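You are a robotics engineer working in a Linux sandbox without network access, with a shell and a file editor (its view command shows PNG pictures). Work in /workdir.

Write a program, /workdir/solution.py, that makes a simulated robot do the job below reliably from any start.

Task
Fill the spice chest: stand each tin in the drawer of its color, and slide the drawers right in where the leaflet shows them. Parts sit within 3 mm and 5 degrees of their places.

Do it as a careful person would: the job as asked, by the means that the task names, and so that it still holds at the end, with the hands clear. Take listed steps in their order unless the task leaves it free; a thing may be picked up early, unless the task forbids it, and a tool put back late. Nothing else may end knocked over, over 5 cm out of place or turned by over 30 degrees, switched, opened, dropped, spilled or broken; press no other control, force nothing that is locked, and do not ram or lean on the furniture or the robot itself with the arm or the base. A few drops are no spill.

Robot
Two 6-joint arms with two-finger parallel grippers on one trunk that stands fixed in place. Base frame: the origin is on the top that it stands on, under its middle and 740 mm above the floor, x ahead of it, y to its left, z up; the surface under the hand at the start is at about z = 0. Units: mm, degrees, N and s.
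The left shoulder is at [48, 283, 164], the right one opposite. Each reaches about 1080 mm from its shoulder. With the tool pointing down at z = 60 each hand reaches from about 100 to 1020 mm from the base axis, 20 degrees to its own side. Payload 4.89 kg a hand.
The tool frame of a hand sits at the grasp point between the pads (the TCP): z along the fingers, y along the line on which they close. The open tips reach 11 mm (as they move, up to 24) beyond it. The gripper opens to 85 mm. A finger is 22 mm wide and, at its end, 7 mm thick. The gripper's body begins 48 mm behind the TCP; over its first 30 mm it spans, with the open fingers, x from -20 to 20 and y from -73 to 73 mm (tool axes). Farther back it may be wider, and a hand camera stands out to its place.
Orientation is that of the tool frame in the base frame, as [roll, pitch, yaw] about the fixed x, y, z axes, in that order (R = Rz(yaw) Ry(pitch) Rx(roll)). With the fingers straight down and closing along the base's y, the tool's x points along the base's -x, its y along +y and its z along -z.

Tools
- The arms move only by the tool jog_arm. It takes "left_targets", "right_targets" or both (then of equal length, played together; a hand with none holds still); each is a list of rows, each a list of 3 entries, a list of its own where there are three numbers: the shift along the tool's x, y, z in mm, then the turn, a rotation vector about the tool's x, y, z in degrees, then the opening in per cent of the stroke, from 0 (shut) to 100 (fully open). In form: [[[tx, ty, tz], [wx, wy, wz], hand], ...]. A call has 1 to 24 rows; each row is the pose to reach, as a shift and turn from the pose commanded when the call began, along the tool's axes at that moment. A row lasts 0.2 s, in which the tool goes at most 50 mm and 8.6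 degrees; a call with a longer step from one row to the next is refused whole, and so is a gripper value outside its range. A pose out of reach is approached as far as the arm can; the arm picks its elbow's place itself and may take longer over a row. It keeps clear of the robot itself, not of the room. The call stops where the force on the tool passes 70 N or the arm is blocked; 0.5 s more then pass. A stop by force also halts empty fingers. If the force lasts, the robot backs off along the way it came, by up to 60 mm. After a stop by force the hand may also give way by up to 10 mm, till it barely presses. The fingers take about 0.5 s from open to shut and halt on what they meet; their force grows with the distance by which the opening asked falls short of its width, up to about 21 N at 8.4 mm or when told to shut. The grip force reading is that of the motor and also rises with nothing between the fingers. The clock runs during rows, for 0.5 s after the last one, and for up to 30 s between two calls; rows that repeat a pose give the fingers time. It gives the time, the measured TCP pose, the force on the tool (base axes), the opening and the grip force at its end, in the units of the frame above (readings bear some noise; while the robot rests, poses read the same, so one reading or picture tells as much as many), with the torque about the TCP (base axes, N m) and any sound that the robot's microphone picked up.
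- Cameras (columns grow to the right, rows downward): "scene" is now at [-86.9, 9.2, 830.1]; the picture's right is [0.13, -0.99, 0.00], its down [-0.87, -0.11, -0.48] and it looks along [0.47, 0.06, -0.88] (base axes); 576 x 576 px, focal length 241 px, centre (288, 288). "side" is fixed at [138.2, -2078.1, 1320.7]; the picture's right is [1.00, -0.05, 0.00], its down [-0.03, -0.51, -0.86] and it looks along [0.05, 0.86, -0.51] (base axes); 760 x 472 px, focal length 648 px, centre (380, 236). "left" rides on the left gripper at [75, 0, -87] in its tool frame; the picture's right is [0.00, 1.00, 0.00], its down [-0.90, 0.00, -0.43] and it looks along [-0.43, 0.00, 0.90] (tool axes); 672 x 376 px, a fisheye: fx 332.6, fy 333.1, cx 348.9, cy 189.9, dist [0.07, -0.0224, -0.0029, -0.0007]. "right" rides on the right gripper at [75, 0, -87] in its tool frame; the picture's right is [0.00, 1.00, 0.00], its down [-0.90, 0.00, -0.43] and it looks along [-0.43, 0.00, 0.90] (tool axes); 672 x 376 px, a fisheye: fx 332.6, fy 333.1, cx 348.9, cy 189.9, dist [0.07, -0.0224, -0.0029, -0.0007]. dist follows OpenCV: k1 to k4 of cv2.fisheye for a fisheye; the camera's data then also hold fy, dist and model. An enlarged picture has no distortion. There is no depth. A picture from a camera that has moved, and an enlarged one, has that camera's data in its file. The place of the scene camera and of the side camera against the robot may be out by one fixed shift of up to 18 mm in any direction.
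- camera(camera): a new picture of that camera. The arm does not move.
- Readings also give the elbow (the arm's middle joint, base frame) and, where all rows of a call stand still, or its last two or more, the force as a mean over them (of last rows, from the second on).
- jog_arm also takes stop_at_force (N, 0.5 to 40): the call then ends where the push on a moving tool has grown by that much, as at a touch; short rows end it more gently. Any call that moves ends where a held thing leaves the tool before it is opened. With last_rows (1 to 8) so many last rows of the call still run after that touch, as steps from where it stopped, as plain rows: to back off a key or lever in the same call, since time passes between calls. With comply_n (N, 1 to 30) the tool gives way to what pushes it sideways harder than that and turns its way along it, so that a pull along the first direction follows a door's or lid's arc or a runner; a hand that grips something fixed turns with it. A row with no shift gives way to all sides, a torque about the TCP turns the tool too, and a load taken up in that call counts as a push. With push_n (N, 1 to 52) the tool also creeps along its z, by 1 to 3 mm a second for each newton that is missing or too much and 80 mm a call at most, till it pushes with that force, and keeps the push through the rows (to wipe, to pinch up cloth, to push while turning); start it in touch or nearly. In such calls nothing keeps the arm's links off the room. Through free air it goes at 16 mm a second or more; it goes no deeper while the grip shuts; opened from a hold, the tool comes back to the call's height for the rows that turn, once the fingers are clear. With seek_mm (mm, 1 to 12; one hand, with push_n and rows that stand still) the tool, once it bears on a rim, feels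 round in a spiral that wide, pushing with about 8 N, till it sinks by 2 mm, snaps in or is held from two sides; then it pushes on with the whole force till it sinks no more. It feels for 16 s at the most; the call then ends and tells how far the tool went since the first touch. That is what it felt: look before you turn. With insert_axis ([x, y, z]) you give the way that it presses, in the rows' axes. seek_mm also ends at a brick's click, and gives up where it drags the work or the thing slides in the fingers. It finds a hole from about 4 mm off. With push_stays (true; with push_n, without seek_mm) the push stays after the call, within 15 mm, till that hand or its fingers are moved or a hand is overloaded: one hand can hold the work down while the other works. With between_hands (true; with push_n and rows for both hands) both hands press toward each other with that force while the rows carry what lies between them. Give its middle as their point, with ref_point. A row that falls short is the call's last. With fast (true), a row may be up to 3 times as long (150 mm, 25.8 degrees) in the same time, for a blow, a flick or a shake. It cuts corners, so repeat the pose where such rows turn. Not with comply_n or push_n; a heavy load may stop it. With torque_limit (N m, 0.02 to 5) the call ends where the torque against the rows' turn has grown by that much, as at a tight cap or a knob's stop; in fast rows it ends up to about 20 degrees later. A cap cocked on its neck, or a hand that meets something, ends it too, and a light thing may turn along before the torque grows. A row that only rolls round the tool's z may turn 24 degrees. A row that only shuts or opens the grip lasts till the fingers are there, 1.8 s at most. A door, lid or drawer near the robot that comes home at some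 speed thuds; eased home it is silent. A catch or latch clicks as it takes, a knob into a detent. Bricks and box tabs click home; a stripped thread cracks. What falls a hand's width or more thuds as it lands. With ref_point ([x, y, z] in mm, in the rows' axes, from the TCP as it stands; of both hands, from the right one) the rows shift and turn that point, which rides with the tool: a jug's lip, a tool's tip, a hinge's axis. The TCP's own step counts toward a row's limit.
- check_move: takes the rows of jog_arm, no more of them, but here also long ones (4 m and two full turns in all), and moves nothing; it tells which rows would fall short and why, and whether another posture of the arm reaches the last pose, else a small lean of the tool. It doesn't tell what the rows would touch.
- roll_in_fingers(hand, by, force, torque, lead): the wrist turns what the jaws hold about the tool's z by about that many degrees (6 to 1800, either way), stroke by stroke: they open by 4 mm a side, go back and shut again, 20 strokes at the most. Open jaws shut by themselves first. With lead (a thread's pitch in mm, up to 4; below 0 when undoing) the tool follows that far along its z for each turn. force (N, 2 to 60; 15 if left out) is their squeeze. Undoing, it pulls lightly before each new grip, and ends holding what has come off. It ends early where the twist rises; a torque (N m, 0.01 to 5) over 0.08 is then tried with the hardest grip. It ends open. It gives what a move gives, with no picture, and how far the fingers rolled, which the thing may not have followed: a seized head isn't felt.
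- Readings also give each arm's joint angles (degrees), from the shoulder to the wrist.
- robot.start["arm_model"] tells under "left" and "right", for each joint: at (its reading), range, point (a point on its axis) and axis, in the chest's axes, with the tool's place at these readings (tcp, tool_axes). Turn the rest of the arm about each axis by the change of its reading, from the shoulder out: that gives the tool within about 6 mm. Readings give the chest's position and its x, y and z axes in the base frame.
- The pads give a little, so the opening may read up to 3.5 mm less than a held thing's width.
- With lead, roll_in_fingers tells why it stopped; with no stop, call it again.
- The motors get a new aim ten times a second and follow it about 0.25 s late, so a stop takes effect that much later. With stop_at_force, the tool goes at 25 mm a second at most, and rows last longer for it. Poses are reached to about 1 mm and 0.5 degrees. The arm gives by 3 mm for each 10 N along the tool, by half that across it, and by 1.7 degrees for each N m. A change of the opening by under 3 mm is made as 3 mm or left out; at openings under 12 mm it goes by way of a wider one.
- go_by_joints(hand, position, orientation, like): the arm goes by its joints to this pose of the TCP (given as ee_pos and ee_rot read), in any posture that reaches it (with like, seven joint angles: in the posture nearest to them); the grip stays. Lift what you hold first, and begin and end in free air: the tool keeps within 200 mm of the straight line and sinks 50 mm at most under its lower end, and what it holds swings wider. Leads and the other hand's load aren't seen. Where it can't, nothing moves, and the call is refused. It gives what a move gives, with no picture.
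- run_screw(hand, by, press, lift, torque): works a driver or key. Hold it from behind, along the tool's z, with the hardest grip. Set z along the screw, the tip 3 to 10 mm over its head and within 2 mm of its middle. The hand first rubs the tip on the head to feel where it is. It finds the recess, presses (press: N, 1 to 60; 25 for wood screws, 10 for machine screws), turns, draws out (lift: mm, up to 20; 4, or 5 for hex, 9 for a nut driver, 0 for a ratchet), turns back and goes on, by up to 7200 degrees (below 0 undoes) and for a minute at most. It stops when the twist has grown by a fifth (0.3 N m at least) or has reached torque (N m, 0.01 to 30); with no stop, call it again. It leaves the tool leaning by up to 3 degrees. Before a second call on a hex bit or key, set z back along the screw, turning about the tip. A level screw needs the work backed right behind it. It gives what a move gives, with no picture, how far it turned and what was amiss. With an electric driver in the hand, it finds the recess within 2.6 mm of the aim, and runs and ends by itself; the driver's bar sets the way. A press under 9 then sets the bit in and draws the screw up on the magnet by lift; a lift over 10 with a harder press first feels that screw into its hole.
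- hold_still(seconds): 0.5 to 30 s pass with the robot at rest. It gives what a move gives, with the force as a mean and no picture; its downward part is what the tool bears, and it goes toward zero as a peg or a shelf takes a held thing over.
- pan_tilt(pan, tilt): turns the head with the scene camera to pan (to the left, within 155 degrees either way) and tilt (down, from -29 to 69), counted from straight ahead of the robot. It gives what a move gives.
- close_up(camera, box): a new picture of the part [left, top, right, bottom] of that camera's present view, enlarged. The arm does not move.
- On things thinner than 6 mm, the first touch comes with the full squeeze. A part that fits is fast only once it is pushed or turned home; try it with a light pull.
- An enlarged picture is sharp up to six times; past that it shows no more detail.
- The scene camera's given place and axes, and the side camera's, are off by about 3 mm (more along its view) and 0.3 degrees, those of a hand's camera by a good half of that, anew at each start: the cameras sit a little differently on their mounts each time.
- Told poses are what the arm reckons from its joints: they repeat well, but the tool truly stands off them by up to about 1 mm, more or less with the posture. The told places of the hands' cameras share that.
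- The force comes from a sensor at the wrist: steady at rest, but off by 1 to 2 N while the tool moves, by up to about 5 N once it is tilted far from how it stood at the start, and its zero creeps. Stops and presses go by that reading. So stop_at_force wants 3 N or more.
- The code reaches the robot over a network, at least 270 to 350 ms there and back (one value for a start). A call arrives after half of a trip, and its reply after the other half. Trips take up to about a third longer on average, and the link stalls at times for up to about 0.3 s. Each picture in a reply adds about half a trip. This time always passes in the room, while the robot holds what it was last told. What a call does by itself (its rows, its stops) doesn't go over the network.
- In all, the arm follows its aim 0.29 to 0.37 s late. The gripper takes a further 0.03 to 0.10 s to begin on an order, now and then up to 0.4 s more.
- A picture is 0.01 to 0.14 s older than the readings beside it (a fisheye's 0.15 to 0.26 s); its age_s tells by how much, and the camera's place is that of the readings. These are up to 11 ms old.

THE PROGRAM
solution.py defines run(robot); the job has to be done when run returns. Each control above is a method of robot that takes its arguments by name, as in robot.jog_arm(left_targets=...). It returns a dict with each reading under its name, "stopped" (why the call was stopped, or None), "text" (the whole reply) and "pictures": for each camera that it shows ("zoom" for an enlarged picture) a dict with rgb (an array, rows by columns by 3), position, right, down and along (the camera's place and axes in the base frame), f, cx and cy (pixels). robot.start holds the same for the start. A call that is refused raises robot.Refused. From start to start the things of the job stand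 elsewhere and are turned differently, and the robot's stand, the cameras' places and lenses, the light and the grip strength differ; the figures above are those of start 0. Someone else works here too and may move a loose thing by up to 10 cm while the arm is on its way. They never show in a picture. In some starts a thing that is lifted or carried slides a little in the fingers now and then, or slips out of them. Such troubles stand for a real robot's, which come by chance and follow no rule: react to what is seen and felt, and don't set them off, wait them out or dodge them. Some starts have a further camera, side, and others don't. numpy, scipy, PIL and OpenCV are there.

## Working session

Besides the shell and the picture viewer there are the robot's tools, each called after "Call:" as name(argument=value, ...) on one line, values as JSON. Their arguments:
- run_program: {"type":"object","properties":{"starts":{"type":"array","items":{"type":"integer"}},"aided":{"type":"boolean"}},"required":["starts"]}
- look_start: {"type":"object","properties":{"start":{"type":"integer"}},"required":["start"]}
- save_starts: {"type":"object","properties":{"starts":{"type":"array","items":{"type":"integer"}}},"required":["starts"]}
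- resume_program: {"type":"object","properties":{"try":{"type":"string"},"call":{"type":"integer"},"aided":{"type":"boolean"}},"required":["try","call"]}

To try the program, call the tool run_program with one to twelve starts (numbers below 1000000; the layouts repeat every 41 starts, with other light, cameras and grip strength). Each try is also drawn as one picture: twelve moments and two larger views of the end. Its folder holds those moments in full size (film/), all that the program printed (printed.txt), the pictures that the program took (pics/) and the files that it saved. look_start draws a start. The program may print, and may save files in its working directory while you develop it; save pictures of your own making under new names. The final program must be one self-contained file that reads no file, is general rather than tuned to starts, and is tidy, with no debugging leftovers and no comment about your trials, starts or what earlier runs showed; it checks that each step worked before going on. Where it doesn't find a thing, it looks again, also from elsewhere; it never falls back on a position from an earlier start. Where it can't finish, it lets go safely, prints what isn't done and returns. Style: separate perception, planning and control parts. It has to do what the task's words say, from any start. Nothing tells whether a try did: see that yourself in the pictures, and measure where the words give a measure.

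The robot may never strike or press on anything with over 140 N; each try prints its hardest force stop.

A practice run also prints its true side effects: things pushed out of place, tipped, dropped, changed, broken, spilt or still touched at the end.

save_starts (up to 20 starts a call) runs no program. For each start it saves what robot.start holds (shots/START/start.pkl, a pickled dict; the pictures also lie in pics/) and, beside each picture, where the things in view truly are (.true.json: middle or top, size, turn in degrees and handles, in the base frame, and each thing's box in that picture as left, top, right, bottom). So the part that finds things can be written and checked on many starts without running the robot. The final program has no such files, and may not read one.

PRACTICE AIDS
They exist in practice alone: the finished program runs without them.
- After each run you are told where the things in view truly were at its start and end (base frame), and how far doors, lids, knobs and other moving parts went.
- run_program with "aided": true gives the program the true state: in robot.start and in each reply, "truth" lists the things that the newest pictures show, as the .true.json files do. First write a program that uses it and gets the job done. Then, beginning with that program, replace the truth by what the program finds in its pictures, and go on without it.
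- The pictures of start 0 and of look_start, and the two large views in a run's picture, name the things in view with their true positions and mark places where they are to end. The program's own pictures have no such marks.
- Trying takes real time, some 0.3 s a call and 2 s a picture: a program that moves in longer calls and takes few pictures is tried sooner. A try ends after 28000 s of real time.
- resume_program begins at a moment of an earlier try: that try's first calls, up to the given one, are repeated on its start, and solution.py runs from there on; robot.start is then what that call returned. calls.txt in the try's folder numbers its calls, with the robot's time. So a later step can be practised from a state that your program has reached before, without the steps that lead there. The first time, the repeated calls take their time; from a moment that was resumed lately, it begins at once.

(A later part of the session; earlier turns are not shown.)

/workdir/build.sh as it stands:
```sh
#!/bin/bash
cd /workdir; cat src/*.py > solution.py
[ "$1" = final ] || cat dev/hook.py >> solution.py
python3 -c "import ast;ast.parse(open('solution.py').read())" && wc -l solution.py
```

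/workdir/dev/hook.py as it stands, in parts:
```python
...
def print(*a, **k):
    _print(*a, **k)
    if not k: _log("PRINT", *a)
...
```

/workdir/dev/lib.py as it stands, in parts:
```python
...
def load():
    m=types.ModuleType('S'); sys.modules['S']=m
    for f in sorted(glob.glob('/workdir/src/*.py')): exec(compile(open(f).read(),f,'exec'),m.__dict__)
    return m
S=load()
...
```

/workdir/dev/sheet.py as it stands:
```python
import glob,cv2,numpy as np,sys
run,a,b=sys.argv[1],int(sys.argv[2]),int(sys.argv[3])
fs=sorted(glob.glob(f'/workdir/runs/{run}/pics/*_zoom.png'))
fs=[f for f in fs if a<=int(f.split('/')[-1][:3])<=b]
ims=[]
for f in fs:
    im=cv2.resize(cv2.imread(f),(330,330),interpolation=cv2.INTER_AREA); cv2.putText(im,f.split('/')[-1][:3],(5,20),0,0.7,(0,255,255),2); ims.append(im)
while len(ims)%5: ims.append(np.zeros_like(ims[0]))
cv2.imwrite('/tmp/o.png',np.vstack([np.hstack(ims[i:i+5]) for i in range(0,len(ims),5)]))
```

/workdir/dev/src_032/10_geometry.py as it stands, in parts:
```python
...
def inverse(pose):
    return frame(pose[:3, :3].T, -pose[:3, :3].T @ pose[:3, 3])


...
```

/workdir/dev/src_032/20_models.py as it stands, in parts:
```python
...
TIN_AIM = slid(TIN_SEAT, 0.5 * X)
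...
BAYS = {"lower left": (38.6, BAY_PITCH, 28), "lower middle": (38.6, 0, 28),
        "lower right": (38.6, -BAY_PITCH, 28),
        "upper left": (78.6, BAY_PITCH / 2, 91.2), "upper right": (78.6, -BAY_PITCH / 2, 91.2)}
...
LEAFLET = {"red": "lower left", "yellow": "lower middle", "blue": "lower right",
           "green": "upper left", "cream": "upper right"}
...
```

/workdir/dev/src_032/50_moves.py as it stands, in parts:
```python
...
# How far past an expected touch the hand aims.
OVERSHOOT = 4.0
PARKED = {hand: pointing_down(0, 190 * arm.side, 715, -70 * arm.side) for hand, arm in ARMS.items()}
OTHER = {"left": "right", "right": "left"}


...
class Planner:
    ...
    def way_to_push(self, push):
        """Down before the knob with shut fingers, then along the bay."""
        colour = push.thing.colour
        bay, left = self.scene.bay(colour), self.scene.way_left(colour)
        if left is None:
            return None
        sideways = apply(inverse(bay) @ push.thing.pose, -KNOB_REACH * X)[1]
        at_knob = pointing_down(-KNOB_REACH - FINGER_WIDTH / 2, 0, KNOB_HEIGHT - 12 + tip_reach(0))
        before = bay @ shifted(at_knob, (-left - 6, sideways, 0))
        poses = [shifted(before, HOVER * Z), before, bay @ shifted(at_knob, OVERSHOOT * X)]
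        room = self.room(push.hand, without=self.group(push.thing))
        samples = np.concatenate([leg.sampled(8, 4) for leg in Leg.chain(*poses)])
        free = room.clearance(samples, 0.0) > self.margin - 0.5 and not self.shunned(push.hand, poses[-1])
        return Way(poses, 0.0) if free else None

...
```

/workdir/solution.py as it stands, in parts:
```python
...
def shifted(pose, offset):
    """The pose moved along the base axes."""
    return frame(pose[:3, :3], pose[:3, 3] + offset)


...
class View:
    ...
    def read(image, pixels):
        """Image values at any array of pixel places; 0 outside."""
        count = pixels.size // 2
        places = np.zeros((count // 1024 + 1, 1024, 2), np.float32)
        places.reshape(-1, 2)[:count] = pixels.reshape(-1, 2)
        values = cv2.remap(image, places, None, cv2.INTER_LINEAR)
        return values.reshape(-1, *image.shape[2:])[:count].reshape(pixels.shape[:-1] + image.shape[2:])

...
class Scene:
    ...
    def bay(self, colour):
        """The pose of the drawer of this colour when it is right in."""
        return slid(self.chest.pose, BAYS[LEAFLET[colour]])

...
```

Call:
run_program(starts=[6064,6047], aided=true)

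```text
start 6064: the program ran to its end; ended at 858 s after 412 calls; force stops 0; side effects: none; picture: runs/036_start6064/film.png
truly, at the start (base frame, mm): red spice drawer middle [263.0, -141.0, 43.0], turned -134.0 degrees; cinnamon tin middle [367.0, 374.0, 36.0], turned -88.0 degrees; yellow spice drawer middle [153.0, 297.0, 29.0], turned 6.0 degrees; ginger tin middle [369.0, -160.0, 36.0], turned -90.0 degrees; blue spice drawer middle [250.0, -296.0, 39.0], turned -50.0 degrees; cloves tin middle [341.0, 263.0, 36.0], turned 108.0 degrees; green spice drawer middle [221.0, 1.0, 43.0], turned 129.0 degrees; nutmeg tin middle [259.0, 380.0, 36.0], turned -90.0 degrees; cream spice drawer middle [224.0, 161.0, 43.0], turned 40.0 degrees; allspice tin middle [389.0, -80.0, 36.0], turned -90.0 degrees; spice chest leaflet middle [633.0, -155.0, 133.0], turned -91.0 degrees; spice chest middle [409.0, 100.0, 107.0], turned -90.0 degrees; birch pastry board middle [349.0, 100.0, 7.0], turned -90.0 degrees
truly, at the end (base frame, mm): red spice drawer middle [392.0, 165.0, 71.0], turned -91.0 degrees; cinnamon tin middle [398.0, 164.0, 68.0], turned -91.0 degrees; yellow spice drawer middle [153.0, 297.0, 29.0], turned 6.0 degrees; ginger tin middle [369.0, -160.0, 36.0], turned -90.0 degrees; blue spice drawer middle [250.0, -297.0, 39.0], turned -51.0 degrees; cloves tin middle [341.0, 263.0, 36.0], turned 108.0 degrees; green spice drawer middle [221.0, 1.0, 43.0], turned 129.0 degrees; nutmeg tin middle [259.0, 380.0, 36.0], turned -90.0 degrees; cream spice drawer middle [131.0, 160.0, 29.0], turned -90.0 degrees; allspice tin middle [389.0, -80.0, 36.0], turned -90.0 degrees; spice chest middle [410.0, 101.0, 107.0], turned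 -91.0 degrees; birch pastry board middle [349.0, 100.0, 7.0], turned -90.0 degrees; spice chest leaflet middle [633.0, -155.0, 133.0], turned -91.0 degrees

start 6047: the program crashed; ended at 344 s after 162 calls; force stops 0; side effects: none; picture: runs/036_start6047/film.png
truly, at the start (base frame, mm): red spice drawer middle [155.0, -34.0, 34.0], turned 180.0 degrees; cinnamon tin middle [348.0, 432.0, 36.0], turned -45.0 degrees; yellow spice drawer middle [245.0, 340.0, 43.0], turned -90.0 degrees; ginger tin middle [381.0, -128.0, 36.0], turned -46.0 degrees; blue spice drawer middle [248.0, -189.0, 43.0], turned 142.0 degrees; cloves tin middle [346.0, 320.0, 36.0], turned 58.0 degrees; green spice drawer middle [254.0, 55.0, 43.0], turned -149.0 degrees; nutmeg tin middle [228.0, 450.0, 36.0], turned -125.0 degrees; cream spice drawer middle [153.0, 248.0, 29.0], turned -167.0 degrees; allspice tin middle [389.0, -30.0, 36.0], turned -90.0 degrees; spice chest leaflet middle [626.0, -196.0, 133.0], turned -90.0 degrees; spice chest middle [409.0, 150.0, 107.0], turned -90.0 degrees; birch pastry board middle [349.0, 150.0, 7.0], turned -90.0 degrees
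truly, at the end (base frame, mm): red spice drawer middle [349.0, 215.0, 71.0], turned -90.0 degrees; cinnamon tin middle [357.0, 214.0, 68.0], turned -90.0 degrees; yellow spice drawer middle [245.0, 340.0, 43.0], turned -90.0 degrees; ginger tin middle [381.0, -128.0, 36.0], turned -46.0 degrees; blue spice drawer middle [248.0, -189.0, 43.0], turned 142.0 degrees; cloves tin middle [406.0, 350.0, 36.0], turned 54.0 degrees; green spice drawer middle [254.0, 55.0, 43.0], turned -149.0 degrees; nutmeg tin middle [228.0, 450.0, 36.0], turned -125.0 degrees; cream spice drawer middle [153.0, 248.0, 29.0], turned -167.0 degrees; allspice tin middle [389.0, -30.0, 36.0], turned -90.0 degrees; birch pastry board middle [349.0, 150.0, 7.0], turned -90.0 degrees; spice chest middle [410.0, 150.0, 107.0], turned -90.0 degrees
Traceback (most recent call last):
  File "solution.py", line 2458, in run
    out = shifted(g, -45 * bay[:3, 0]); job.feel_to(out, 4, 10); d.set_opening(job.hand, 30); job.back_off()
                                                                                              ~~~~~~~~~~~~^^
  File "solution.py", line 2261, in back_off
    self.go(slid(self.tool, -HOVER * Z))
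    ~~~~~~~^^^^^^^^^^^^^^^^^^^^^^^^^^^^^
  File "solution.py", line 2090, in go
    self.follow(Leg.chain(self.tool, *poses), step=step, **guards)
    ~~~~~~~~~~~^^^^^^^^^^^^^^^^^^^^^^^^^^^^^^^^^^^^^^^^^^^^^^^^^^^
  File "solution.py", line 2087, in follow
    raise Trouble(f"the arm was stopped on its way: {stopped}")
<run_path>.Trouble: the arm was stopped on its way: the arm fell short
```

```bash
cd /workdir; ./build.sh final; for f in runs/03[6-9]_start*/exp.txt; do echo $f; sort -n $f; done
```

```text
2439 solution.py
runs/036_start6047/exp.txt
-4 0 [-43.16, 0.43, -1.62] [-0.54, -0.24, 0.21]
-2 0 [-42.84, -0.13, -1.62] [-0.57, -1.24, 0.33]
0 0 [-43.52, -0.19, -1.04] [-0.64, -1.03, -0.0]
2 0 [-43.95, 0.65, -1.56] [-0.59, -1.04, 0.03]
4 0 [-44.21, 0.5, -1.42] [-0.52, -0.36, 0.05]
runs/036_start6064/exp.txt
-4 0 [-44.1, -0.58, 0.15] [-0.47, -1.28, 0.27]
-4 0 [-44.51, -0.03, 1.18] [-0.53, -0.43, 0.16]
-4 0 [-44.59, -0.73, 0.27] [-0.58, -0.97, 0.09]
-2 0 [-44.25, -0.02, 0.24] [-0.61, -0.23, -0.04]
-2 0 [-44.34, -0.76, 0.18] [-0.58, -0.61, 0.2]
-2 0 [-44.49, -0.26, 0.15] [-0.5, -1.22, 0.21]
0 0 [-43.43, -0.33, 0.02] [-0.62, -0.93, -0.02]
0 0 [-44.37, 0.37, 0.22] [-0.49, -0.41, 0.13]
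0 0 [-44.66, 0.37, 0.2] [-0.53, -0.48, 0.05]
0 1.0 [-43.66, 0.13, 0.14] [-0.53, -0.7, 0.3]
0 1.0 [-43.97, 0.01, 0.05] [-0.41, -0.72, 0.18]
0 1.0 [-44.62, 0.93, -0.63] [-0.54, 0.31, 0.28]
0 2.0 [-43.88, -0.3, 0.71] [-0.49, -0.28, 0.23]
0 2.0 [-44.23, 0.31, 0.05] [-0.47, 0.64, 0.06]
0 2.0 [-44.36, -0.37, 0.27] [-0.61, 0.17, 0.47]
2 0 [-44.4, 0.35, 0.58] [-0.48, -0.4, 0.2]
2 0 [-44.59, -0.03, 0.2] [-0.54, -0.84, 0.26]
2 0 [-44.86, 0.48, 1.15] [-0.58, -0.67, 0.22]
4 0 [-43.51, -0.11, 0.32] [-0.55, -0.35, 0.17]
4 0 [-44.1, -0.25, 0.06] [-0.56, -0.38, 0.22]
4 0 [-44.31, 0.33, 0.35] [-0.5, -0.14, 0.14]
```

```bash
cd /workdir; python3 - <<'E'
p='src/50_moves.py'; s=open(p).read()
s=s.replace('''OVERSHOOT = 4.0
''','''OVERSHOOT = 4.0
# A pushed drawer veers to the right, so the push aims this far left of the middle of the bay.
PUSH_AIM = 1.5
''')
old="bay @ shifted(at_knob, OVERSHOOT * X)]"
assert old in s
s=s.replace(old,"bay @ shifted(at_knob, (OVERSHOOT, PUSH_AIM, 0))]")
open(p,'w').write(s)
E
./build.sh final; cp solution.py dev/final_037.py; rm -rf dev/src_037; cp -r src dev/src_037; python3 dev/sim.py $(seq 0 20) > /tmp/s1 & python3 dev/sim.py $(seq 21 40) > /tmp/s2; wait; cat /tmp/s1 /tmp/s2 | grep -c " OK "; grep -v " OK " /tmp/s1 /tmp/s2; awk 'length>112' solution.py | wc -l
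```

```text
2441 solution.py
41
0
```

Call:
run_program(starts=[6068,6069,6070,6071,6072,6073,6074,6075,6076,6077,6088,6091])

```text
start 6068: the program ran to its end; ended at 884 s after 402 calls; force stops 0; side effects: none; picture: runs/037_start6068/film.png
truly, at the start (base frame, mm): red spice drawer middle [283.0, -184.0, 43.0], turned -65.0 degrees; cinnamon tin middle [327.0, 325.0, 36.0], turned 95.0 degrees; yellow spice drawer middle [142.0, 270.0, 29.0], turned 131.0 degrees; ginger tin middle [414.0, -224.0, 36.0], turned 178.0 degrees; blue spice drawer middle [155.0, -270.0, 36.0], turned 152.0 degrees; cloves tin middle [319.0, 210.0, 36.0], turned 22.0 degrees; green spice drawer middle [162.0, -48.0, 38.0], turned 118.0 degrees; nutmeg tin middle [196.0, 394.0, 36.0], turned -139.0 degrees; cream spice drawer middle [165.0, 133.0, 37.0], turned -142.0 degrees; allspice tin middle [401.0, -104.0, 36.0], turned 5.0 degrees; spice chest middle [409.0, 50.0, 107.0], turned -90.0 degrees; spice chest leaflet middle [633.0, -269.0, 133.0], turned -90.0 degrees; birch pastry board middle [349.0, 50.0, 7.0], turned -90.0 degrees
truly, at the end (base frame, mm): red spice drawer middle [391.0, 114.0, 71.0], turned -90.0 degrees; cinnamon tin middle [401.0, 113.0, 68.0], turned 91.0 degrees; yellow spice drawer middle [391.0, 50.0, 71.0], turned -90.0 degrees; ginger tin middle [400.0, 50.0, 68.0], turned -90.0 degrees; blue spice drawer middle [391.0, -13.0, 71.0], turned -90.0 degrees; cloves tin middle [400.0, -14.0, 68.0], turned 89.0 degrees; green spice drawer middle [431.0, 82.0, 134.0], turned -90.0 degrees; nutmeg tin middle [441.0, 81.0, 131.0], turned -90.0 degrees; cream spice drawer middle [431.0, 17.0, 134.0], turned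 -90.0 degrees; allspice tin middle [440.0, 17.0, 131.0], turned 90.0 degrees; spice chest middle [409.0, 50.0, 107.0], turned -90.0 degrees; birch pastry board middle [349.0, 50.0, 7.0], turned -90.0 degrees
truly, parts that move: red gift box left inner wall turns from 90 (shut) to 0 (open) degrees: 0 at the start, 0 to 0 on the way, 0 at the end
Red drawer: the red drawer slipped out of the fingers.
Green drawer: the green drawer slipped out of the fingers.
Cream tin: the cream tin slipped out of the fingers.
All five drawers are filled and in.

start 6069: the program ran to its end; ended at 782 s after 360 calls; force stops 0; side effects: none; picture: runs/037_start6069/film.png
truly, at the start (base frame, mm): red spice drawer middle [200.0, -92.0, 43.0], turned -76.0 degrees; cinnamon tin middle [367.0, 371.0, 36.0], turned 158.0 degrees; yellow spice drawer middle [153.0, 312.0, 36.0], turned 42.0 degrees; ginger tin middle [369.0, -160.0, 36.0], turned -90.0 degrees; blue spice drawer middle [160.0, -254.0, 37.0], turned 151.0 degrees; cloves tin middle [351.0, 283.0, 36.0], turned 28.0 degrees; green spice drawer middle [149.0, 10.0, 35.0], turned -63.0 degrees; nutmeg tin middle [261.0, 360.0, 36.0], turned 136.0 degrees; cream spice drawer middle [239.0, 138.0, 43.0], turned -8.0 degrees; allspice tin middle [394.0, -100.0, 36.0], turned 81.0 degrees; spice chest leaflet middle [649.0, -182.0, 133.0], turned -89.0 degrees; spice chest middle [409.0, 100.0, 107.0], turned -90.0 degrees; birch pastry board middle [349.0, 100.0, 7.0], turned -90.0 degrees
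truly, at the end (base frame, mm): red spice drawer middle [391.0, 163.0, 71.0], turned -90.0 degrees; cinnamon tin middle [400.0, 164.0, 68.0], turned 89.0 degrees; yellow spice drawer middle [391.0, 101.0, 71.0], turned -90.0 degrees; ginger tin middle [401.0, 101.0, 68.0], turned -90.0 degrees; blue spice drawer middle [391.0, 36.0, 71.0], turned -90.0 degrees; cloves tin middle [401.0, 35.0, 68.0], turned 89.0 degrees; green spice drawer middle [431.0, 132.0, 134.0], turned -90.0 degrees; nutmeg tin middle [441.0, 132.0, 131.0], turned 89.0 degrees; cream spice drawer middle [431.0, 67.0, 134.0], turned -90.0 degrees; allspice tin middle [441.0, 66.0, 131.0], turned 90.0 degrees; spice chest middle [409.0, 100.0, 107.0], turned -90.0 degrees; birch pastry board middle [349.0, 100.0, 7.0], turned -90.0 degrees
truly, parts that move: red gift box left inner wall turns from 90 (shut) to 0 (open) degrees: 0 at the start, 0 to 0 on the way, 0 at the end; red gift box left wall top turns from 90 (shut) to 0 (open) degrees: 0 at the start, 0 to 0 on the way, 0 at the end
Cream tin: the fingers did not close on the cream tin as they should.
All five drawers are filled and in.

start 6070: the program ran to its end; ended at 697 s after 314 calls; force stops 0; side effects: none; picture: runs/037_start6070/film.png
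truly, at the start (base frame, mm): red spice drawer middle [165.0, -74.0, 38.0], turned 126.0 degrees; cinnamon tin middle [354.0, 428.0, 36.0], turned -60.0 degrees; yellow spice drawer middle [261.0, 253.0, 43.0], turned 158.0 degrees; ginger tin middle [401.0, -183.0, 36.0], turned 180.0 degrees; blue spice drawer middle [163.0, -201.0, 36.0], turned -88.0 degrees; cloves tin middle [411.0, 340.0, 36.0], turned -123.0 degrees; green spice drawer middle [172.0, 44.0, 39.0], turned -59.0 degrees; nutmeg tin middle [207.0, 391.0, 36.0], turned -166.0 degrees; cream spice drawer middle [232.0, 149.0, 43.0], turned -105.0 degrees; allspice tin middle [389.0, -80.0, 36.0], turned -90.0 degrees; spice chest middle [409.0, 100.0, 107.0], turned -90.0 degrees; birch pastry board middle [349.0, 100.0, 7.0], turned -90.0 degrees; spice chest leaflet middle [644.0, -162.0, 133.0], turned -88.0 degrees
truly, at the end (base frame, mm): red spice drawer middle [391.0, 163.0, 71.0], turned -90.0 degrees; cinnamon tin middle [400.0, 163.0, 68.0], turned -89.0 degrees; yellow spice drawer middle [391.0, 100.0, 71.0], turned -90.0 degrees; ginger tin middle [401.0, 101.0, 68.0], turned -91.0 degrees; blue spice drawer middle [391.0, 36.0, 71.0], turned -90.0 degrees; cloves tin middle [402.0, 36.0, 68.0], turned -92.0 degrees; green spice drawer middle [431.0, 131.0, 134.0], turned -90.0 degrees; nutmeg tin middle [440.0, 131.0, 131.0], turned 90.0 degrees; cream spice drawer middle [431.0, 68.0, 134.0], turned -90.0 degrees; allspice tin middle [440.0, 69.0, 131.0], turned -91.0 degrees; spice chest middle [409.0, 100.0, 107.0], turned -90.0 degrees; birch pastry board middle [349.0, 100.0, 7.0], turned -90.0 degrees
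All five drawers are filled and in.

start 6071: the program ran to its end; ended at 905 s after 397 calls; force stops 0; side effects: none; picture: runs/037_start6071/film.png
truly, at the start (base frame, mm): red spice drawer middle [150.0, -224.0, 35.0], turned 32.0 degrees; cinnamon tin middle [333.0, 288.0, 36.0], turned 159.0 degrees; yellow spice drawer middle [246.0, 190.0, 43.0], turned 142.0 degrees; ginger tin middle [387.0, -242.0, 36.0], turned 73.0 degrees; blue spice drawer middle [218.0, -397.0, 39.0], turned -5.0 degrees; cloves tin middle [375.0, 196.0, 36.0], turned 14.0 degrees; green spice drawer middle [147.0, -94.0, 29.0], turned 164.0 degrees; nutmeg tin middle [161.0, 232.0, 22.0], turned -1.0 degrees; cream spice drawer middle [170.0, 67.0, 37.0], turned 5.0 degrees; allspice tin middle [349.0, -167.0, 36.0], turned -144.0 degrees; spice chest middle [409.0, 0.0, 107.0], turned -90.0 degrees; birch pastry board middle [349.0, 0.0, 7.0], turned -90.0 degrees; spice chest leaflet middle [636.0, -337.0, 133.0], turned -87.0 degrees; pudding carrier leaflet middle [569.0, -530.0, 853.0], turned -90.0 degrees
truly, at the end (base frame, mm): red spice drawer middle [391.0, 63.0, 71.0], turned -90.0 degrees; cinnamon tin middle [400.0, 64.0, 68.0], turned 91.0 degrees; yellow spice drawer middle [391.0, 0.0, 71.0], turned -90.0 degrees; ginger tin middle [399.0, 0.0, 68.0], turned -90.0 degrees; blue spice drawer middle [391.0, -63.0, 71.0], turned -90.0 degrees; cloves tin middle [399.0, -64.0, 68.0], turned 90.0 degrees; green spice drawer middle [431.0, 32.0, 134.0], turned -90.0 degrees; nutmeg tin middle [441.0, 32.0, 131.0], turned 91.0 degrees; cream spice drawer middle [431.0, -32.0, 134.0], turned -90.0 degrees; allspice tin middle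 [440.0, -31.0, 131.0], turned 89.0 degrees; spice chest middle [409.0, 0.0, 107.0], turned -90.0 degrees; birch pastry board middle [349.0, 0.0, 7.0], turned -90.0 degrees
truly, parts that move: red gift box left inner wall turns from 90 (shut) to 0 (open) degrees: 0 at the start, 0 to 0 on the way, 0 at the end; red gift box left wall top turns from 90 (shut) to 0 (open) degrees: 0 at the start, 0 to 0 on the way, 0 at the end
Blue drawer: the blue drawer cannot go where it was meant to.
No way was found to go on with the blue drawer.
Green tin: the green tin slipped out of the fingers.
Cream tin: the fingers did not close on the cream tin as they should.
Cream tin: the cream tin slipped out of the fingers.
All five drawers are filled and in.

start 6072: the program ran to its end; ended at 755 s after 346 calls; force stops 0; side effects: none; picture: runs/037_start6072/film.png
truly, at the start (base frame, mm): red spice drawer middle [156.0, -82.0, 36.0], turned -124.0 degrees; cinnamon tin middle [337.0, 408.0, 36.0], turned -85.0 degrees; yellow spice drawer middle [253.0, 308.0, 43.0], turned 99.0 degrees; ginger tin middle [369.0, -160.0, 36.0], turned -90.0 degrees; blue spice drawer middle [233.0, -238.0, 43.0], turned 11.0 degrees; cloves tin middle [392.0, 319.0, 36.0], turned -131.0 degrees; green spice drawer middle [152.0, 44.0, 35.0], turned -83.0 degrees; nutmeg tin middle [161.0, 361.0, 22.0], turned -18.0 degrees; cream spice drawer middle [195.0, 180.0, 43.0], turned -36.0 degrees; allspice tin middle [370.0, -69.0, 36.0], turned 47.0 degrees; spice chest leaflet middle [641.0, -135.0, 133.0], turned -87.0 degrees; spice chest middle [409.0, 100.0, 107.0], turned -90.0 degrees
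truly, at the end (base frame, mm): red spice drawer middle [391.0, 163.0, 71.0], turned -90.0 degrees; cinnamon tin middle [400.0, 162.0, 68.0], turned -90.0 degrees; yellow spice drawer middle [391.0, 100.0, 71.0], turned -90.0 degrees; ginger tin middle [400.0, 100.0, 68.0], turned 89.0 degrees; blue spice drawer middle [391.0, 36.0, 71.0], turned -90.0 degrees; cloves tin middle [399.0, 36.0, 68.0], turned 89.0 degrees; green spice drawer middle [431.0, 131.0, 134.0], turned -90.0 degrees; nutmeg tin middle [440.0, 130.0, 131.0], turned -90.0 degrees; cream spice drawer middle [431.0, 68.0, 134.0], turned -90.0 degrees; allspice tin middle [441.0, 68.0, 131.0], turned -91.0 degrees; spice chest middle [409.0, 100.0, 107.0], turned -90.0 degrees; birch pastry board middle [349.0, 100.0, 7.0], turned -90.0 degrees
truly, parts that move: red gift box left inner wall turns from 90 (shut) to 0 (open) degrees: 0 at the start, 0 to 0 on the way, 0 at the end
All five drawers are filled and in.

start 6073: the program ran to its end; ended at 864 s after 378 calls; force stops 0; side effects: none; picture: runs/037_start6073/film.png
truly, at the start (base frame, mm): red spice drawer middle [246.0, -90.0, 43.0], turned -90.0 degrees; cinnamon tin middle [369.0, 375.0, 36.0], turned 63.0 degrees; yellow spice drawer middle [214.0, 247.0, 43.0], turned -62.0 degrees; ginger tin middle [338.0, -158.0, 36.0], turned -55.0 degrees; blue spice drawer middle [155.0, -174.0, 29.0], turned 101.0 degrees; cloves tin middle [379.0, 280.0, 36.0], turned -90.0 degrees; green spice drawer middle [256.0, 19.0, 43.0], turned 172.0 degrees; nutmeg tin middle [275.0, 412.0, 36.0], turned -23.0 degrees; cream spice drawer middle [261.0, 138.0, 43.0], turned 12.0 degrees; allspice tin middle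 [389.0, -80.0, 36.0], turned -90.0 degrees; spice chest middle [409.0, 100.0, 107.0], turned -90.0 degrees; birch pastry board middle [349.0, 100.0, 7.0], turned -90.0 degrees; spice chest leaflet middle [637.0, -241.0, 133.0], turned -88.0 degrees
truly, at the end (base frame, mm): red spice drawer middle [391.0, 163.0, 71.0], turned -90.0 degrees; cinnamon tin middle [400.0, 163.0, 68.0], turned 88.0 degrees; yellow spice drawer middle [391.0, 100.0, 71.0], turned -90.0 degrees; ginger tin middle [401.0, 100.0, 68.0], turned -90.0 degrees; blue spice drawer middle [391.0, 37.0, 71.0], turned -90.0 degrees; cloves tin middle [400.0, 36.0, 68.0], turned 90.0 degrees; green spice drawer middle [431.0, 131.0, 134.0], turned -90.0 degrees; nutmeg tin middle [441.0, 132.0, 131.0], turned -90.0 degrees; cream spice drawer middle [431.0, 68.0, 134.0], turned -90.0 degrees; allspice tin middle [442.0, 68.0, 131.0], turned -92.0 degrees; spice chest middle [409.0, 100.0, 107.0], turned -90.0 degrees; birch pastry board middle [349.0, 100.0, 7.0], turned -90.0 degrees
Red tin: the red tin slipped out of the fingers.
All five drawers are filled and in.

start 6074: the program ran to its end; ended at 657 s after 309 calls; force stops 0; side effects: none; picture: runs/037_start6074/film.png
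truly, at the start (base frame, mm): red spice drawer middle [243.0, -88.0, 43.0], turned 69.0 degrees; cinnamon tin middle [324.0, 392.0, 36.0], turned 140.0 degrees; yellow spice drawer middle [152.0, 226.0, 35.0], turned -71.0 degrees; ginger tin middle [378.0, -167.0, 36.0], turned 16.0 degrees; blue spice drawer middle [210.0, -254.0, 43.0], turned 63.0 degrees; cloves tin middle [400.0, 318.0, 36.0], turned 141.0 degrees; green spice drawer middle [246.0, 10.0, 43.0], turned -90.0 degrees; nutmeg tin middle [196.0, 363.0, 36.0], turned 128.0 degrees; cream spice drawer middle [265.0, 120.0, 43.0], turned -128.0 degrees; allspice tin middle [406.0, -69.0, 36.0], turned -5.0 degrees; spice chest middle [409.0, 100.0, 107.0], turned -90.0 degrees; spice chest leaflet middle [633.0, -117.0, 133.0], turned -93.0 degrees; birch pastry board middle [349.0, 100.0, 7.0], turned -90.0 degrees
truly, at the end (base frame, mm): red spice drawer middle [391.0, 164.0, 71.0], turned -90.0 degrees; cinnamon tin middle [401.0, 163.0, 68.0], turned -91.0 degrees; yellow spice drawer middle [391.0, 100.0, 71.0], turned -90.0 degrees; ginger tin middle [401.0, 100.0, 68.0], turned 89.0 degrees; blue spice drawer middle [391.0, 36.0, 71.0], turned -90.0 degrees; cloves tin middle [402.0, 36.0, 68.0], turned 89.0 degrees; green spice drawer middle [431.0, 132.0, 134.0], turned -90.0 degrees; nutmeg tin middle [441.0, 131.0, 131.0], turned 91.0 degrees; cream spice drawer middle [431.0, 68.0, 134.0], turned -90.0 degrees; allspice tin middle [441.0, 68.0, 131.0], turned -90.0 degrees; spice chest middle [410.0, 100.0, 107.0], turned -90.0 degrees; birch pastry board middle [349.0, 100.0, 7.0], turned -90.0 degrees
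truly, parts that move: red gift box left inner wall turns from 90 (shut) to 0 (open) degrees: 0 at the start, 0 to 0 on the way, 0 at the end
All five drawers are filled and in.

start 6075: the program ran to its end; ended at 735 s after 333 calls; force stops 0; side effects: none; picture: runs/037_start6075/film.png
truly, at the start (base frame, mm): red spice drawer middle [155.0, -140.0, 43.0], turned -15.0 degrees; cinnamon tin middle [301.0, 352.0, 36.0], turned -86.0 degrees; yellow spice drawer middle [108.0, 278.0, 37.0], turned -39.0 degrees; ginger tin middle [363.0, -214.0, 36.0], turned -98.0 degrees; blue spice drawer middle [196.0, -240.0, 43.0], turned -90.0 degrees; cloves tin middle [229.0, 225.0, 36.0], turned 17.0 degrees; green spice drawer middle [196.0, -40.0, 43.0], turned -90.0 degrees; nutmeg tin middle [209.0, 330.0, 36.0], turned -90.0 degrees; cream spice drawer middle [95.0, 139.0, 29.0], turned 59.0 degrees; allspice tin middle [321.0, -125.0, 36.0], turned 33.0 degrees; spice chest leaflet middle [590.0, -292.0, 133.0], turned -88.0 degrees; spice chest middle [359.0, 50.0, 107.0], turned -90.0 degrees
truly, at the end (base frame, mm): red spice drawer middle [341.0, 114.0, 71.0], turned -90.0 degrees; cinnamon tin middle [350.0, 114.0, 68.0], turned -92.0 degrees; yellow spice drawer middle [341.0, 50.0, 71.0], turned -90.0 degrees; ginger tin middle [350.0, 51.0, 68.0], turned -91.0 degrees; blue spice drawer middle [341.0, -14.0, 71.0], turned -90.0 degrees; cloves tin middle [350.0, -14.0, 68.0], turned 90.0 degrees; green spice drawer middle [381.0, 82.0, 134.0], turned -90.0 degrees; nutmeg tin middle [390.0, 82.0, 131.0], turned -91.0 degrees; cream spice drawer middle [381.0, 18.0, 134.0], turned -90.0 degrees; allspice tin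 middle [391.0, 17.0, 131.0], turned -91.0 degrees; spice chest middle [359.0, 50.0, 107.0], turned -90.0 degrees; birch pastry board middle [299.0, 50.0, 7.0], turned -90.0 degrees
Green tin: the green tin slipped out of the fingers.
All five drawers are filled and in.

start 6076: the program ran to its end; ended at 695 s after 332 calls; force stops 0; side effects: none; picture: runs/037_start6076/film.png
truly, at the start (base frame, mm): red spice drawer middle [210.0, -100.0, 43.0], turned -94.0 degrees; cinnamon tin middle [321.0, 378.0, 36.0], turned 102.0 degrees; yellow spice drawer middle [142.0, 227.0, 29.0], turned -158.0 degrees; ginger tin middle [369.0, -160.0, 36.0], turned -90.0 degrees; blue spice drawer middle [258.0, -233.0, 43.0], turned -155.0 degrees; cloves tin middle [299.0, 256.0, 36.0], turned 77.0 degrees; green spice drawer middle [160.0, 2.0, 35.0], turned -2.0 degrees; nutmeg tin middle [206.0, 387.0, 36.0], turned -102.0 degrees; cream spice drawer middle [248.0, 130.0, 43.0], turned -169.0 degrees; allspice tin middle [389.0, -80.0, 36.0], turned -90.0 degrees; spice chest middle [409.0, 100.0, 107.0], turned -90.0 degrees; birch pastry board middle [349.0, 100.0, 7.0], turned -90.0 degrees; spice chest leaflet middle [640.0, -175.0, 133.0], turned -90.0 degrees
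truly, at the end (base frame, mm): red spice drawer middle [391.0, 163.0, 71.0], turned -90.0 degrees; cinnamon tin middle [400.0, 164.0, 68.0], turned 88.0 degrees; yellow spice drawer middle [391.0, 100.0, 71.0], turned -90.0 degrees; ginger tin middle [399.0, 99.0, 68.0], turned -90.0 degrees; blue spice drawer middle [391.0, 36.0, 71.0], turned -90.0 degrees; cloves tin middle [400.0, 36.0, 68.0], turned 90.0 degrees; green spice drawer middle [431.0, 131.0, 134.0], turned -90.0 degrees; nutmeg tin middle [441.0, 132.0, 131.0], turned 89.0 degrees; cream spice drawer middle [431.0, 68.0, 134.0], turned -90.0 degrees; allspice tin middle [442.0, 67.0, 131.0], turned -91.0 degrees; spice chest middle [409.0, 100.0, 107.0], turned -90.0 degrees; birch pastry board middle [349.0, 100.0, 7.0], turned -90.0 degrees
All five drawers are filled and in.

start 6077: the program ran to its end; ended at 824 s after 372 calls; force stops 0; side effects: none; picture: runs/037_start6077/film.png
truly, at the start (base frame, mm): red spice drawer middle [204.0, -193.0, 43.0], turned 27.0 degrees; cinnamon tin middle [345.0, 305.0, 36.0], turned -27.0 degrees; yellow spice drawer middle [161.0, 187.0, 38.0], turned 120.0 degrees; ginger tin middle [398.0, -261.0, 36.0], turned -5.0 degrees; blue spice drawer middle [259.0, -330.0, 43.0], turned -121.0 degrees; cloves tin middle [337.0, 198.0, 36.0], turned -173.0 degrees; green spice drawer middle [153.0, -56.0, 29.0], turned -173.0 degrees; nutmeg tin middle [151.0, 272.0, 22.0], turned -102.0 degrees; cream spice drawer middle [149.0, 59.0, 29.0], turned 102.0 degrees; allspice tin middle [385.0, -157.0, 36.0], turned -60.0 degrees; spice chest middle [409.0, 0.0, 107.0], turned -90.0 degrees; spice chest leaflet middle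 [633.0, -253.0, 133.0], turned -92.0 degrees; birch pastry board middle [349.0, 0.0, 7.0], turned -90.0 degrees
truly, at the end (base frame, mm): red spice drawer middle [391.0, 63.0, 71.0], turned -90.0 degrees; cinnamon tin middle [400.0, 63.0, 68.0], turned -90.0 degrees; yellow spice drawer middle [391.0, -1.0, 71.0], turned -90.0 degrees; ginger tin middle [402.0, -1.0, 68.0], turned 90.0 degrees; blue spice drawer middle [391.0, -64.0, 71.0], turned -90.0 degrees; cloves tin middle [401.0, -64.0, 68.0], turned -90.0 degrees; green spice drawer middle [431.0, 31.0, 134.0], turned -90.0 degrees; nutmeg tin middle [441.0, 32.0, 131.0], turned -90.0 degrees; cream spice drawer middle [431.0, -32.0, 134.0], turned -90.0 degrees; allspice tin middle [441.0, -32.0, 131.0], turned 90.0 degrees; spice chest middle [409.0, 0.0, 107.0], turned -90.0 degrees; birch pastry board middle [349.0, 0.0, 7.0], turned -90.0 degrees
All five drawers are filled and in.

start 6088: the program ran to its end; ended at 828 s after 387 calls; force stops 0; side effects: none; picture: runs/037_start6088/film.png
truly, at the start (base frame, mm): red spice drawer middle [155.0, -34.0, 34.0], turned 180.0 degrees; cinnamon tin middle [348.0, 432.0, 36.0], turned -45.0 degrees; yellow spice drawer middle [246.0, 340.0, 43.0], turned -90.0 degrees; ginger tin middle [381.0, -128.0, 36.0], turned -46.0 degrees; blue spice drawer middle [248.0, -189.0, 43.0], turned 142.0 degrees; cloves tin middle [346.0, 320.0, 36.0], turned 58.0 degrees; green spice drawer middle [254.0, 54.0, 43.0], turned -149.0 degrees; nutmeg tin middle [228.0, 450.0, 36.0], turned -125.0 degrees; cream spice drawer middle [153.0, 248.0, 29.0], turned -167.0 degrees; allspice tin middle [389.0, -30.0, 36.0], turned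 -90.0 degrees; spice chest leaflet middle [626.0, -196.0, 133.0], turned -90.0 degrees; spice chest middle [409.0, 150.0, 107.0], turned -90.0 degrees; birch pastry board middle [349.0, 150.0, 7.0], turned -90.0 degrees
truly, at the end (base frame, mm): red spice drawer middle [391.0, 213.0, 71.0], turned -90.0 degrees; cinnamon tin middle [401.0, 213.0, 68.0], turned -90.0 degrees; yellow spice drawer middle [391.0, 150.0, 71.0], turned -90.0 degrees; ginger tin middle [401.0, 149.0, 68.0], turned -90.0 degrees; blue spice drawer middle [391.0, 86.0, 71.0], turned -90.0 degrees; cloves tin middle [401.0, 86.0, 68.0], turned 91.0 degrees; green spice drawer middle [431.0, 181.0, 134.0], turned -90.0 degrees; nutmeg tin middle [442.0, 181.0, 131.0], turned -92.0 degrees; cream spice drawer middle [431.0, 118.0, 134.0], turned -90.0 degrees; allspice tin middle [442.0, 118.0, 131.0], turned -90.0 degrees; spice chest middle [409.0, 150.0, 107.0], turned -90.0 degrees; birch pastry board middle [349.0, 150.0, 7.0], turned -90.0 degrees
truly, parts that move: red gift box left inner wall turns from 90 (shut) to 0 (open) degrees: 0 at the start, 0 to 0 on the way, 0 at the end
Green tin: the green tin slipped out of the fingers.
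All five drawers are filled and in.

start 6091: the program ran to its end; ended at 793 s after 372 calls; force stops 0; side effects: none; picture: runs/037_start6091/film.png
truly, at the start (base frame, mm): red spice drawer middle [158.0, -8.0, 36.0], turned -153.0 degrees; cinnamon tin middle [370.0, 486.0, 36.0], turned 158.0 degrees; yellow spice drawer middle [237.0, 381.0, 43.0], turned -91.0 degrees; ginger tin middle [332.0, -118.0, 36.0], turned 131.0 degrees; blue spice drawer middle [196.0, -150.0, 43.0], turned -180.0 degrees; cloves tin middle [376.0, 377.0, 36.0], turned 17.0 degrees; green spice drawer middle [143.0, 105.0, 34.0], turned -53.0 degrees; nutmeg tin middle [269.0, 478.0, 36.0], turned 174.0 degrees; cream spice drawer middle [259.0, 263.0, 43.0], turned 80.0 degrees; allspice tin middle [389.0, -30.0, 36.0], turned -90.0 degrees; spice chest middle [409.0, 150.0, 107.0], turned -90.0 degrees; birch pastry board middle [349.0, 150.0, 7.0], turned -90.0 degrees; spice chest leaflet middle [644.0, -149.0, 133.0], turned -88.0 degrees
truly, at the end (base frame, mm): red spice drawer middle [391.0, 213.0, 71.0], turned -90.0 degrees; cinnamon tin middle [400.0, 215.0, 68.0], turned 89.0 degrees; yellow spice drawer middle [391.0, 150.0, 71.0], turned -90.0 degrees; ginger tin middle [403.0, 149.0, 68.0], turned 89.0 degrees; blue spice drawer middle [391.0, 86.0, 71.0], turned -90.0 degrees; cloves tin middle [401.0, 87.0, 68.0], turned 89.0 degrees; green spice drawer middle [431.0, 181.0, 134.0], turned -90.0 degrees; nutmeg tin middle [440.0, 181.0, 131.0], turned 90.0 degrees; cream spice drawer middle [431.0, 118.0, 134.0], turned -90.0 degrees; allspice tin middle [441.0, 119.0, 131.0], turned -91.0 degrees; spice chest middle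 [409.0, 150.0, 107.0], turned -90.0 degrees; birch pastry board middle [349.0, 150.0, 7.0], turned -90.0 degrees
All five drawers are filled and in.
```

```bash
cd /workdir; grep -n "def \|^class " src/35_finding.py | sed 's/    def /  /' | cut -c1-110; grep -n -A22 "def miss" src/35_finding.py; python3 dev/sheet.py 037_start6091 125 205; python3 -c "
import cv2; im=cv2.imread('/tmp/o.png'); cv2.imwrite('/tmp/o.png',cv2.resize(im,None,fx=.75,fy=.75,interpolation=cv2.INTER_AREA))"
```

```text
16:def spun(ups, step, span=360):
22:def leaning(count):
27:def all_round(count):
40:def silhouette(view, boxes):
51:class Patch:
59:  rank(self):
63:  repeats(self, other):
67:def patches(view, colour, explained, ground, lift=25.0):
86:def evidence(view, colour, scale, margin):
88:  reduced(image):
102:def template(shape, direction):
107:def guesses(shape, colour, patch, turns):
139:def identify(shapes, colour, patch, views, company, possible):
161:def fit_together(drawer, lodging, views, company, colour):
165:  about(x, y):
168:  covered(pose):
171:  refitted(pose):
183:def support(tin, drawer, views, company, colour, rival):
196:class Thing:
206:  middle(self):
210:class Scene:
213:  __init__(self):
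224:  bay(self, colour):
228:  loaded(self, colour):
235:  overturned(self, colour):
240:  miss(self, colour):
244:  off_centre(self, colour):
247:  way_left(self, colour):
257:  riders(self, thing):
264:  carried(self):
268:  moving(self, thing, pose):
274:  put(self, thing, pose):
279:  hulls(self, changes=()):
283:  company(self, colour, but):
289:  on_the_top(self, point):
294:  over_the_board(self, point):
299:  update(self, views, focus=()):
337:  _tray_in_view(self, tin, drawer, views):
341:  _confirm_load(self, tin, drawer, views):
352:  _search_tray(self, tin, drawer, views):
358:      level(pair):
377:  _seat(tin, drawer):
383:  _find_board(self, views):
388:  _find_chest(self, views):
410:  _follow(self, thing, views, in_focus):
429:  _candidates(self, thing, views, company, in_focus):
443:      snug(start):
466:  _gap(self, shape, pose, but):
475:  _rests(self, shape, pose, views, but):
481:  _settled(self, thing, pose, views):
491:  _laid_flat(self, thing, pose, views, sight):
511:  _find_parts(self, colour, views, doubtful):
529:  _account_for(self, patch, views, candidates, doubtful):
541:      possible(shape, pose):
240:    def miss(self, colour):
241-        """The step from where a tin should stand in its tray to where it does."""
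242-        return (self.tins[colour].pose - self.drawers[colour].pose @ TIN_AIM)[:3, 3]
243-
244-    def off_centre(self, colour):
245-        return np.linalg.norm(self.miss(colour))
246-
247-    def way_left(self, colour):
248-        """How far the drawer has still to slide, or None if it does not lie in the mouth of its bay."""
249-        drawer = self.drawers[colour]
250-        if drawer.pose is None or drawer is self.held or self.chest.pose is None:
251-            return None
252-        off = inverse(self.bay(colour)) @ drawer.pose
253-        rear = apply(off, TRAY_LENGTH * X)
254-        inside = 3 < rear[0] < TRAY_LENGTH + 5 and np.all(np.abs(rear[1:]) < 5) and off[0, 0] > 0.98
255-        return -off[0, 3] if inside and off[2, 2] > 0.98 else None
256-
257-    def riders(self, thing):
258-        """The things that move along with this one."""
259-        if thing is self.chest:
260-            return [rider for colour, drawer in self.drawers.items() if self.way_left(colour) is not None
261-                    for rider in (drawer, *self.riders(drawer))]
262-        return [self.tins[thing.colour]] if thing.shape is DRAWER and self.loaded(thing.colour) else []
```

View /tmp/o.png

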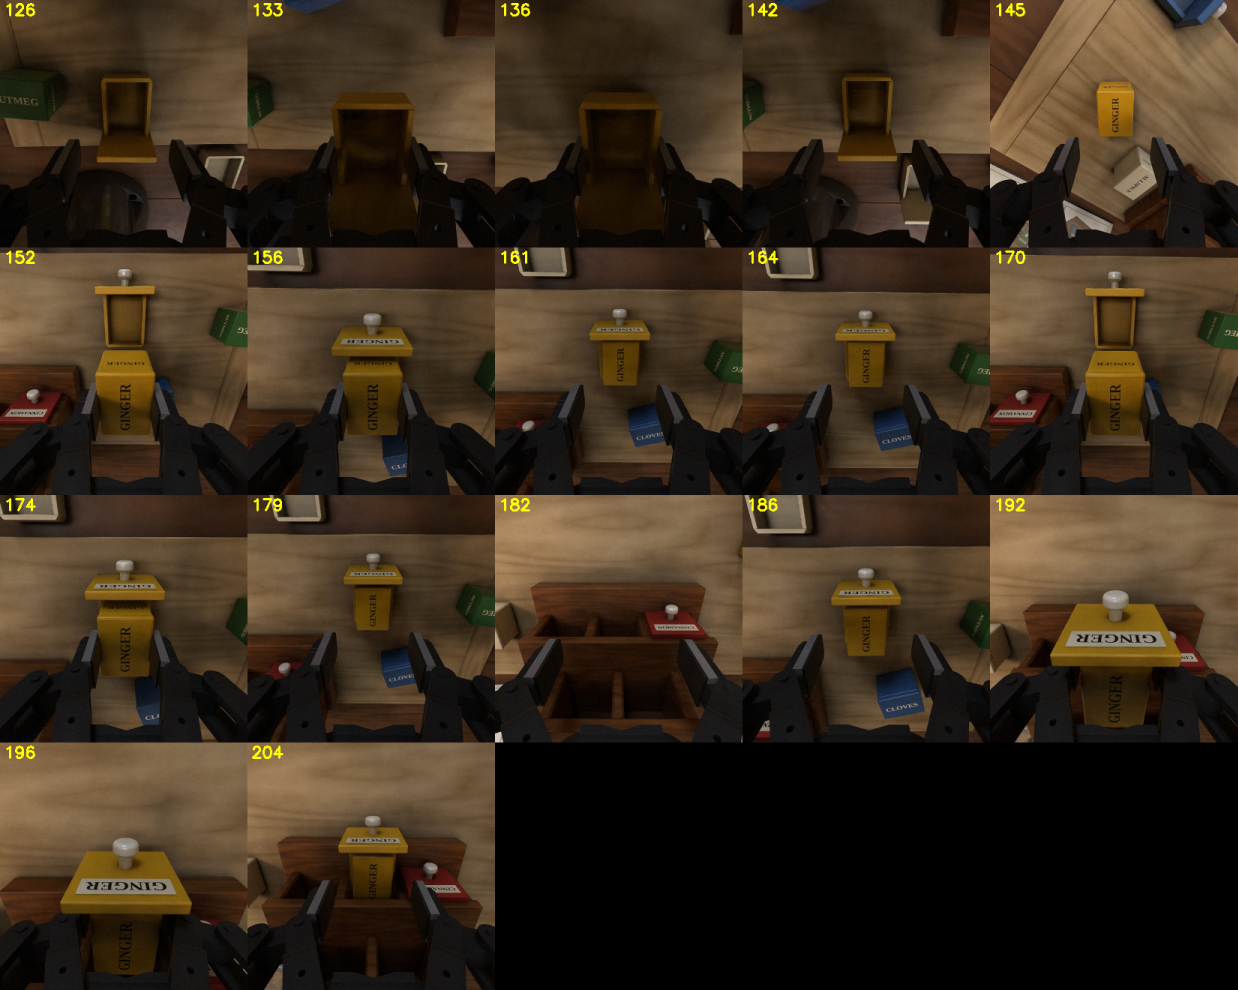

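```bash
cd /workdir; grep -n "^def \|^class " src/30_views.py | cut -c1-130; sed -n '/^def fit_together/,/^def support/p' src/35_finding.py; sed -n '/    def update/,/    def _tray_in_view/p' src/35_finding.py; cat runs/037_start6091/pics/186_zoom.json | tr -d ' \n' | cut -c1-400; cat > dev/play.py <<'E'
import sys,glob,pickle; sys.path.insert(0,'/workdir/dev')
from lib import *
R=[]
for f in sorted(glob.glob('/workdir/runs/02[256]_start*/updates.pkl')):
    U=pickle.load(open(f,'rb'))
    for c in S.LEAFLET:
        d,t=c+' drawer',c+' tin'; m=None; fin=None
        for u in U:
            a=u['after']; T=u['truth']
            if a[d][0] is None or a[t][0] is None or a['chest'][0] is None: continue
            rel=(S.inverse(a[d][0])@a[t][0])[:3,3]-S.TIN_AIM[:3,3]
            inch=(S.inverse(a['chest'][0])@a[d][0])[:3,3]
            if d in u['focus'] and t in u['focus'] and not u['held'] and np.linalg.norm(rel)<5 and inch[2]<20: m=rel
            if d in T and t in T and abs(inch[0]-S.BAYS[S.LEAFLET[c]][0])<2 and inch[2]>20: fin=np.array(T[t]['centre'])-T[d]['centre']-(9.5,0,-3)
        if m is not None and fin is not None: R.append([*m[:2],*fin[:2]])
R=np.array(R); print(len(R),R.mean(0),R.std(0),np.corrcoef(R[:,0],R[:,2])[0,1],np.corrcoef(R[:,1],R[:,3])[0,1],np.polyfit(R[:,0],R[:,2],1))
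n=np.hypot(R[:,0],R[:,1]); e=np.hypot(R[:,2],R[:,3])
for a,b in((0,.6),(.6,1),(1,1.4),(1.4,1.8),(1.8,5)):
    k=(n>=a)&(n<b); print(a,b,k.sum(),k.any() and (e[k].mean().round(2),e[k].max().round(2)))
E
echo; python3 dev/play.py
```

```text
6:def ramp(values, none, full):
11:class Camera:
20:def told_pose(picture):
25:class View:
112:def edges_facing(shape, eye):
134:def visible_edges(shape, pose, view, screens):
143:def edge_offsets(view, points, across, along, reach, likeness=None):
180:class Company:
213:def fit(shape, pose, views, company, colour=None, rough=(), fine=(2.2, 1.6, 1.2, 1.0),
257:def best_shift(shape, pose, views, company, shifts):
268:def agreement(shape, pose, views, company, colour):
291:def with_lid(pose, views, company):
314:def find_eye_offset(views):
324:def find_board_tone(views):
331:def find_board(views):
def fit_together(drawer, lodging, views, company, colour):
    """The poses of a tin that is lodged in a drawer, and of the drawer, which may have been jolted."""
    axes, middle = drawer[:3, :3], apply(drawer, DRAWER.middle)

    def about(x, y):
        return lattice(np.arange(-x, x + 1), np.arange(-y, y + 1), [0]) @ axes.T

    def covered(pose):
        return company.plus(TIN, pose @ lodging)

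    def refitted(pose):
        pose = best_shift(DRAWER, pose, views, covered(pose), about(12, 12))
        return fit(DRAWER, pose, views, covered(pose), freedom=ON_ITS_BASE, axes=axes)

    drawer = max((refitted(swivelled(drawer, angle * axes[:, 2], middle)) for angle in (0, 8, -8)),
                 key=lambda pose: agreement(DRAWER, pose, views, covered(pose), colour)[0])
    under = company.plus(DRAWER, drawer)
    tin = best_shift(TIN, drawer @ lodging, views, under, about(4, 1))
    freedom = IN_ITS_TRAY if lodging is TIN_SEAT else PROPPED
    return fit(TIN, tin, views, under, freedom=freedom, axes=axes), drawer


def support(tin, drawer, views, company, colour, rival):
    def update(self, views, focus=()):
        """Checks the things that the views show and looks for those that are lost.

        The things in `focus` are measured anew; the others only if they are seen to have moved.
        """
        if self.board.lost:
            self._find_board(views)
        if self.board.lost:
            return
        self.board.pose = fit(BOARD, self.board.pose, views, self.company("board", but=[self.board]),
                              fine=(4, 3, 2, 1.5), freedom=NUDGED)
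        if self.chest.lost or self._follow(self.chest, views, self.chest in focus) < STILL_THERE:
            self._find_chest(views)
        if self.room_origin is None:
            return
        for tin, drawer in zip(self.tins.values(), self.drawers.values()):
            if tin.lost and tin.pose is not None and not drawer.lost:
                self._search_tray(tin, drawer, views)
        doubtful = {}
        for part in sorted(self.parts, key=lambda part: part is not self.held):
            if not part.lost and (part in focus or part is not self.held):
                quality = self._follow(part, views, part in focus)
                if quality < (STILL_THERE if part in self.carried() else SURE) and part is not self.held:
                    doubtful[part] = quality
        for part in doubtful:
            part.lost = True
        for colour in LEAFLET:
            self._find_parts(colour, views, doubtful)
        for part, quality in doubtful.items():
            part.lost &= quality < STILL_THERE
        for tin, drawer in zip(self.tins.values(), self.drawers.values()):
            if not drawer.lost and self.loaded(tin.colour):
                self._confirm_load(tin, drawer, views)
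            if not drawer.lost and tin.lost:
                self._search_tray(tin, drawer, views)
            if self.loaded(tin.colour):
                self._seat(tin, drawer)

    def _tray_in_view(self, tin, drawer, views):
{"position":[178.0,333.2,195.8],"right":[0.0071,1.0,0.0055],"down":[0.9018,-0.0088,0.432],"along":[0.432,0.0019,-0.9019],"f":451.3,"cx":335.6,"cy":319.4,"age_s":0.228}

62 [-0.52 -0.01 -0.52  0.03] [0.86 0.67 0.89 0.82] 0.8266219772787337 0.5558633482820879 [ 0.86 -0.07]
0 0.6 14 (np.float64(0.8), np.float64(1.8))
0.6 1 18 (np.float64(1.06), np.float64(2.06))
1 1.4 11 (np.float64(1.14), np.float64(1.8))
1.4 1.8 15 (np.float64(1.35), np.float64(2.5))
1.8 5 4 (np.float64(2.33), np.float64(3.2))
```

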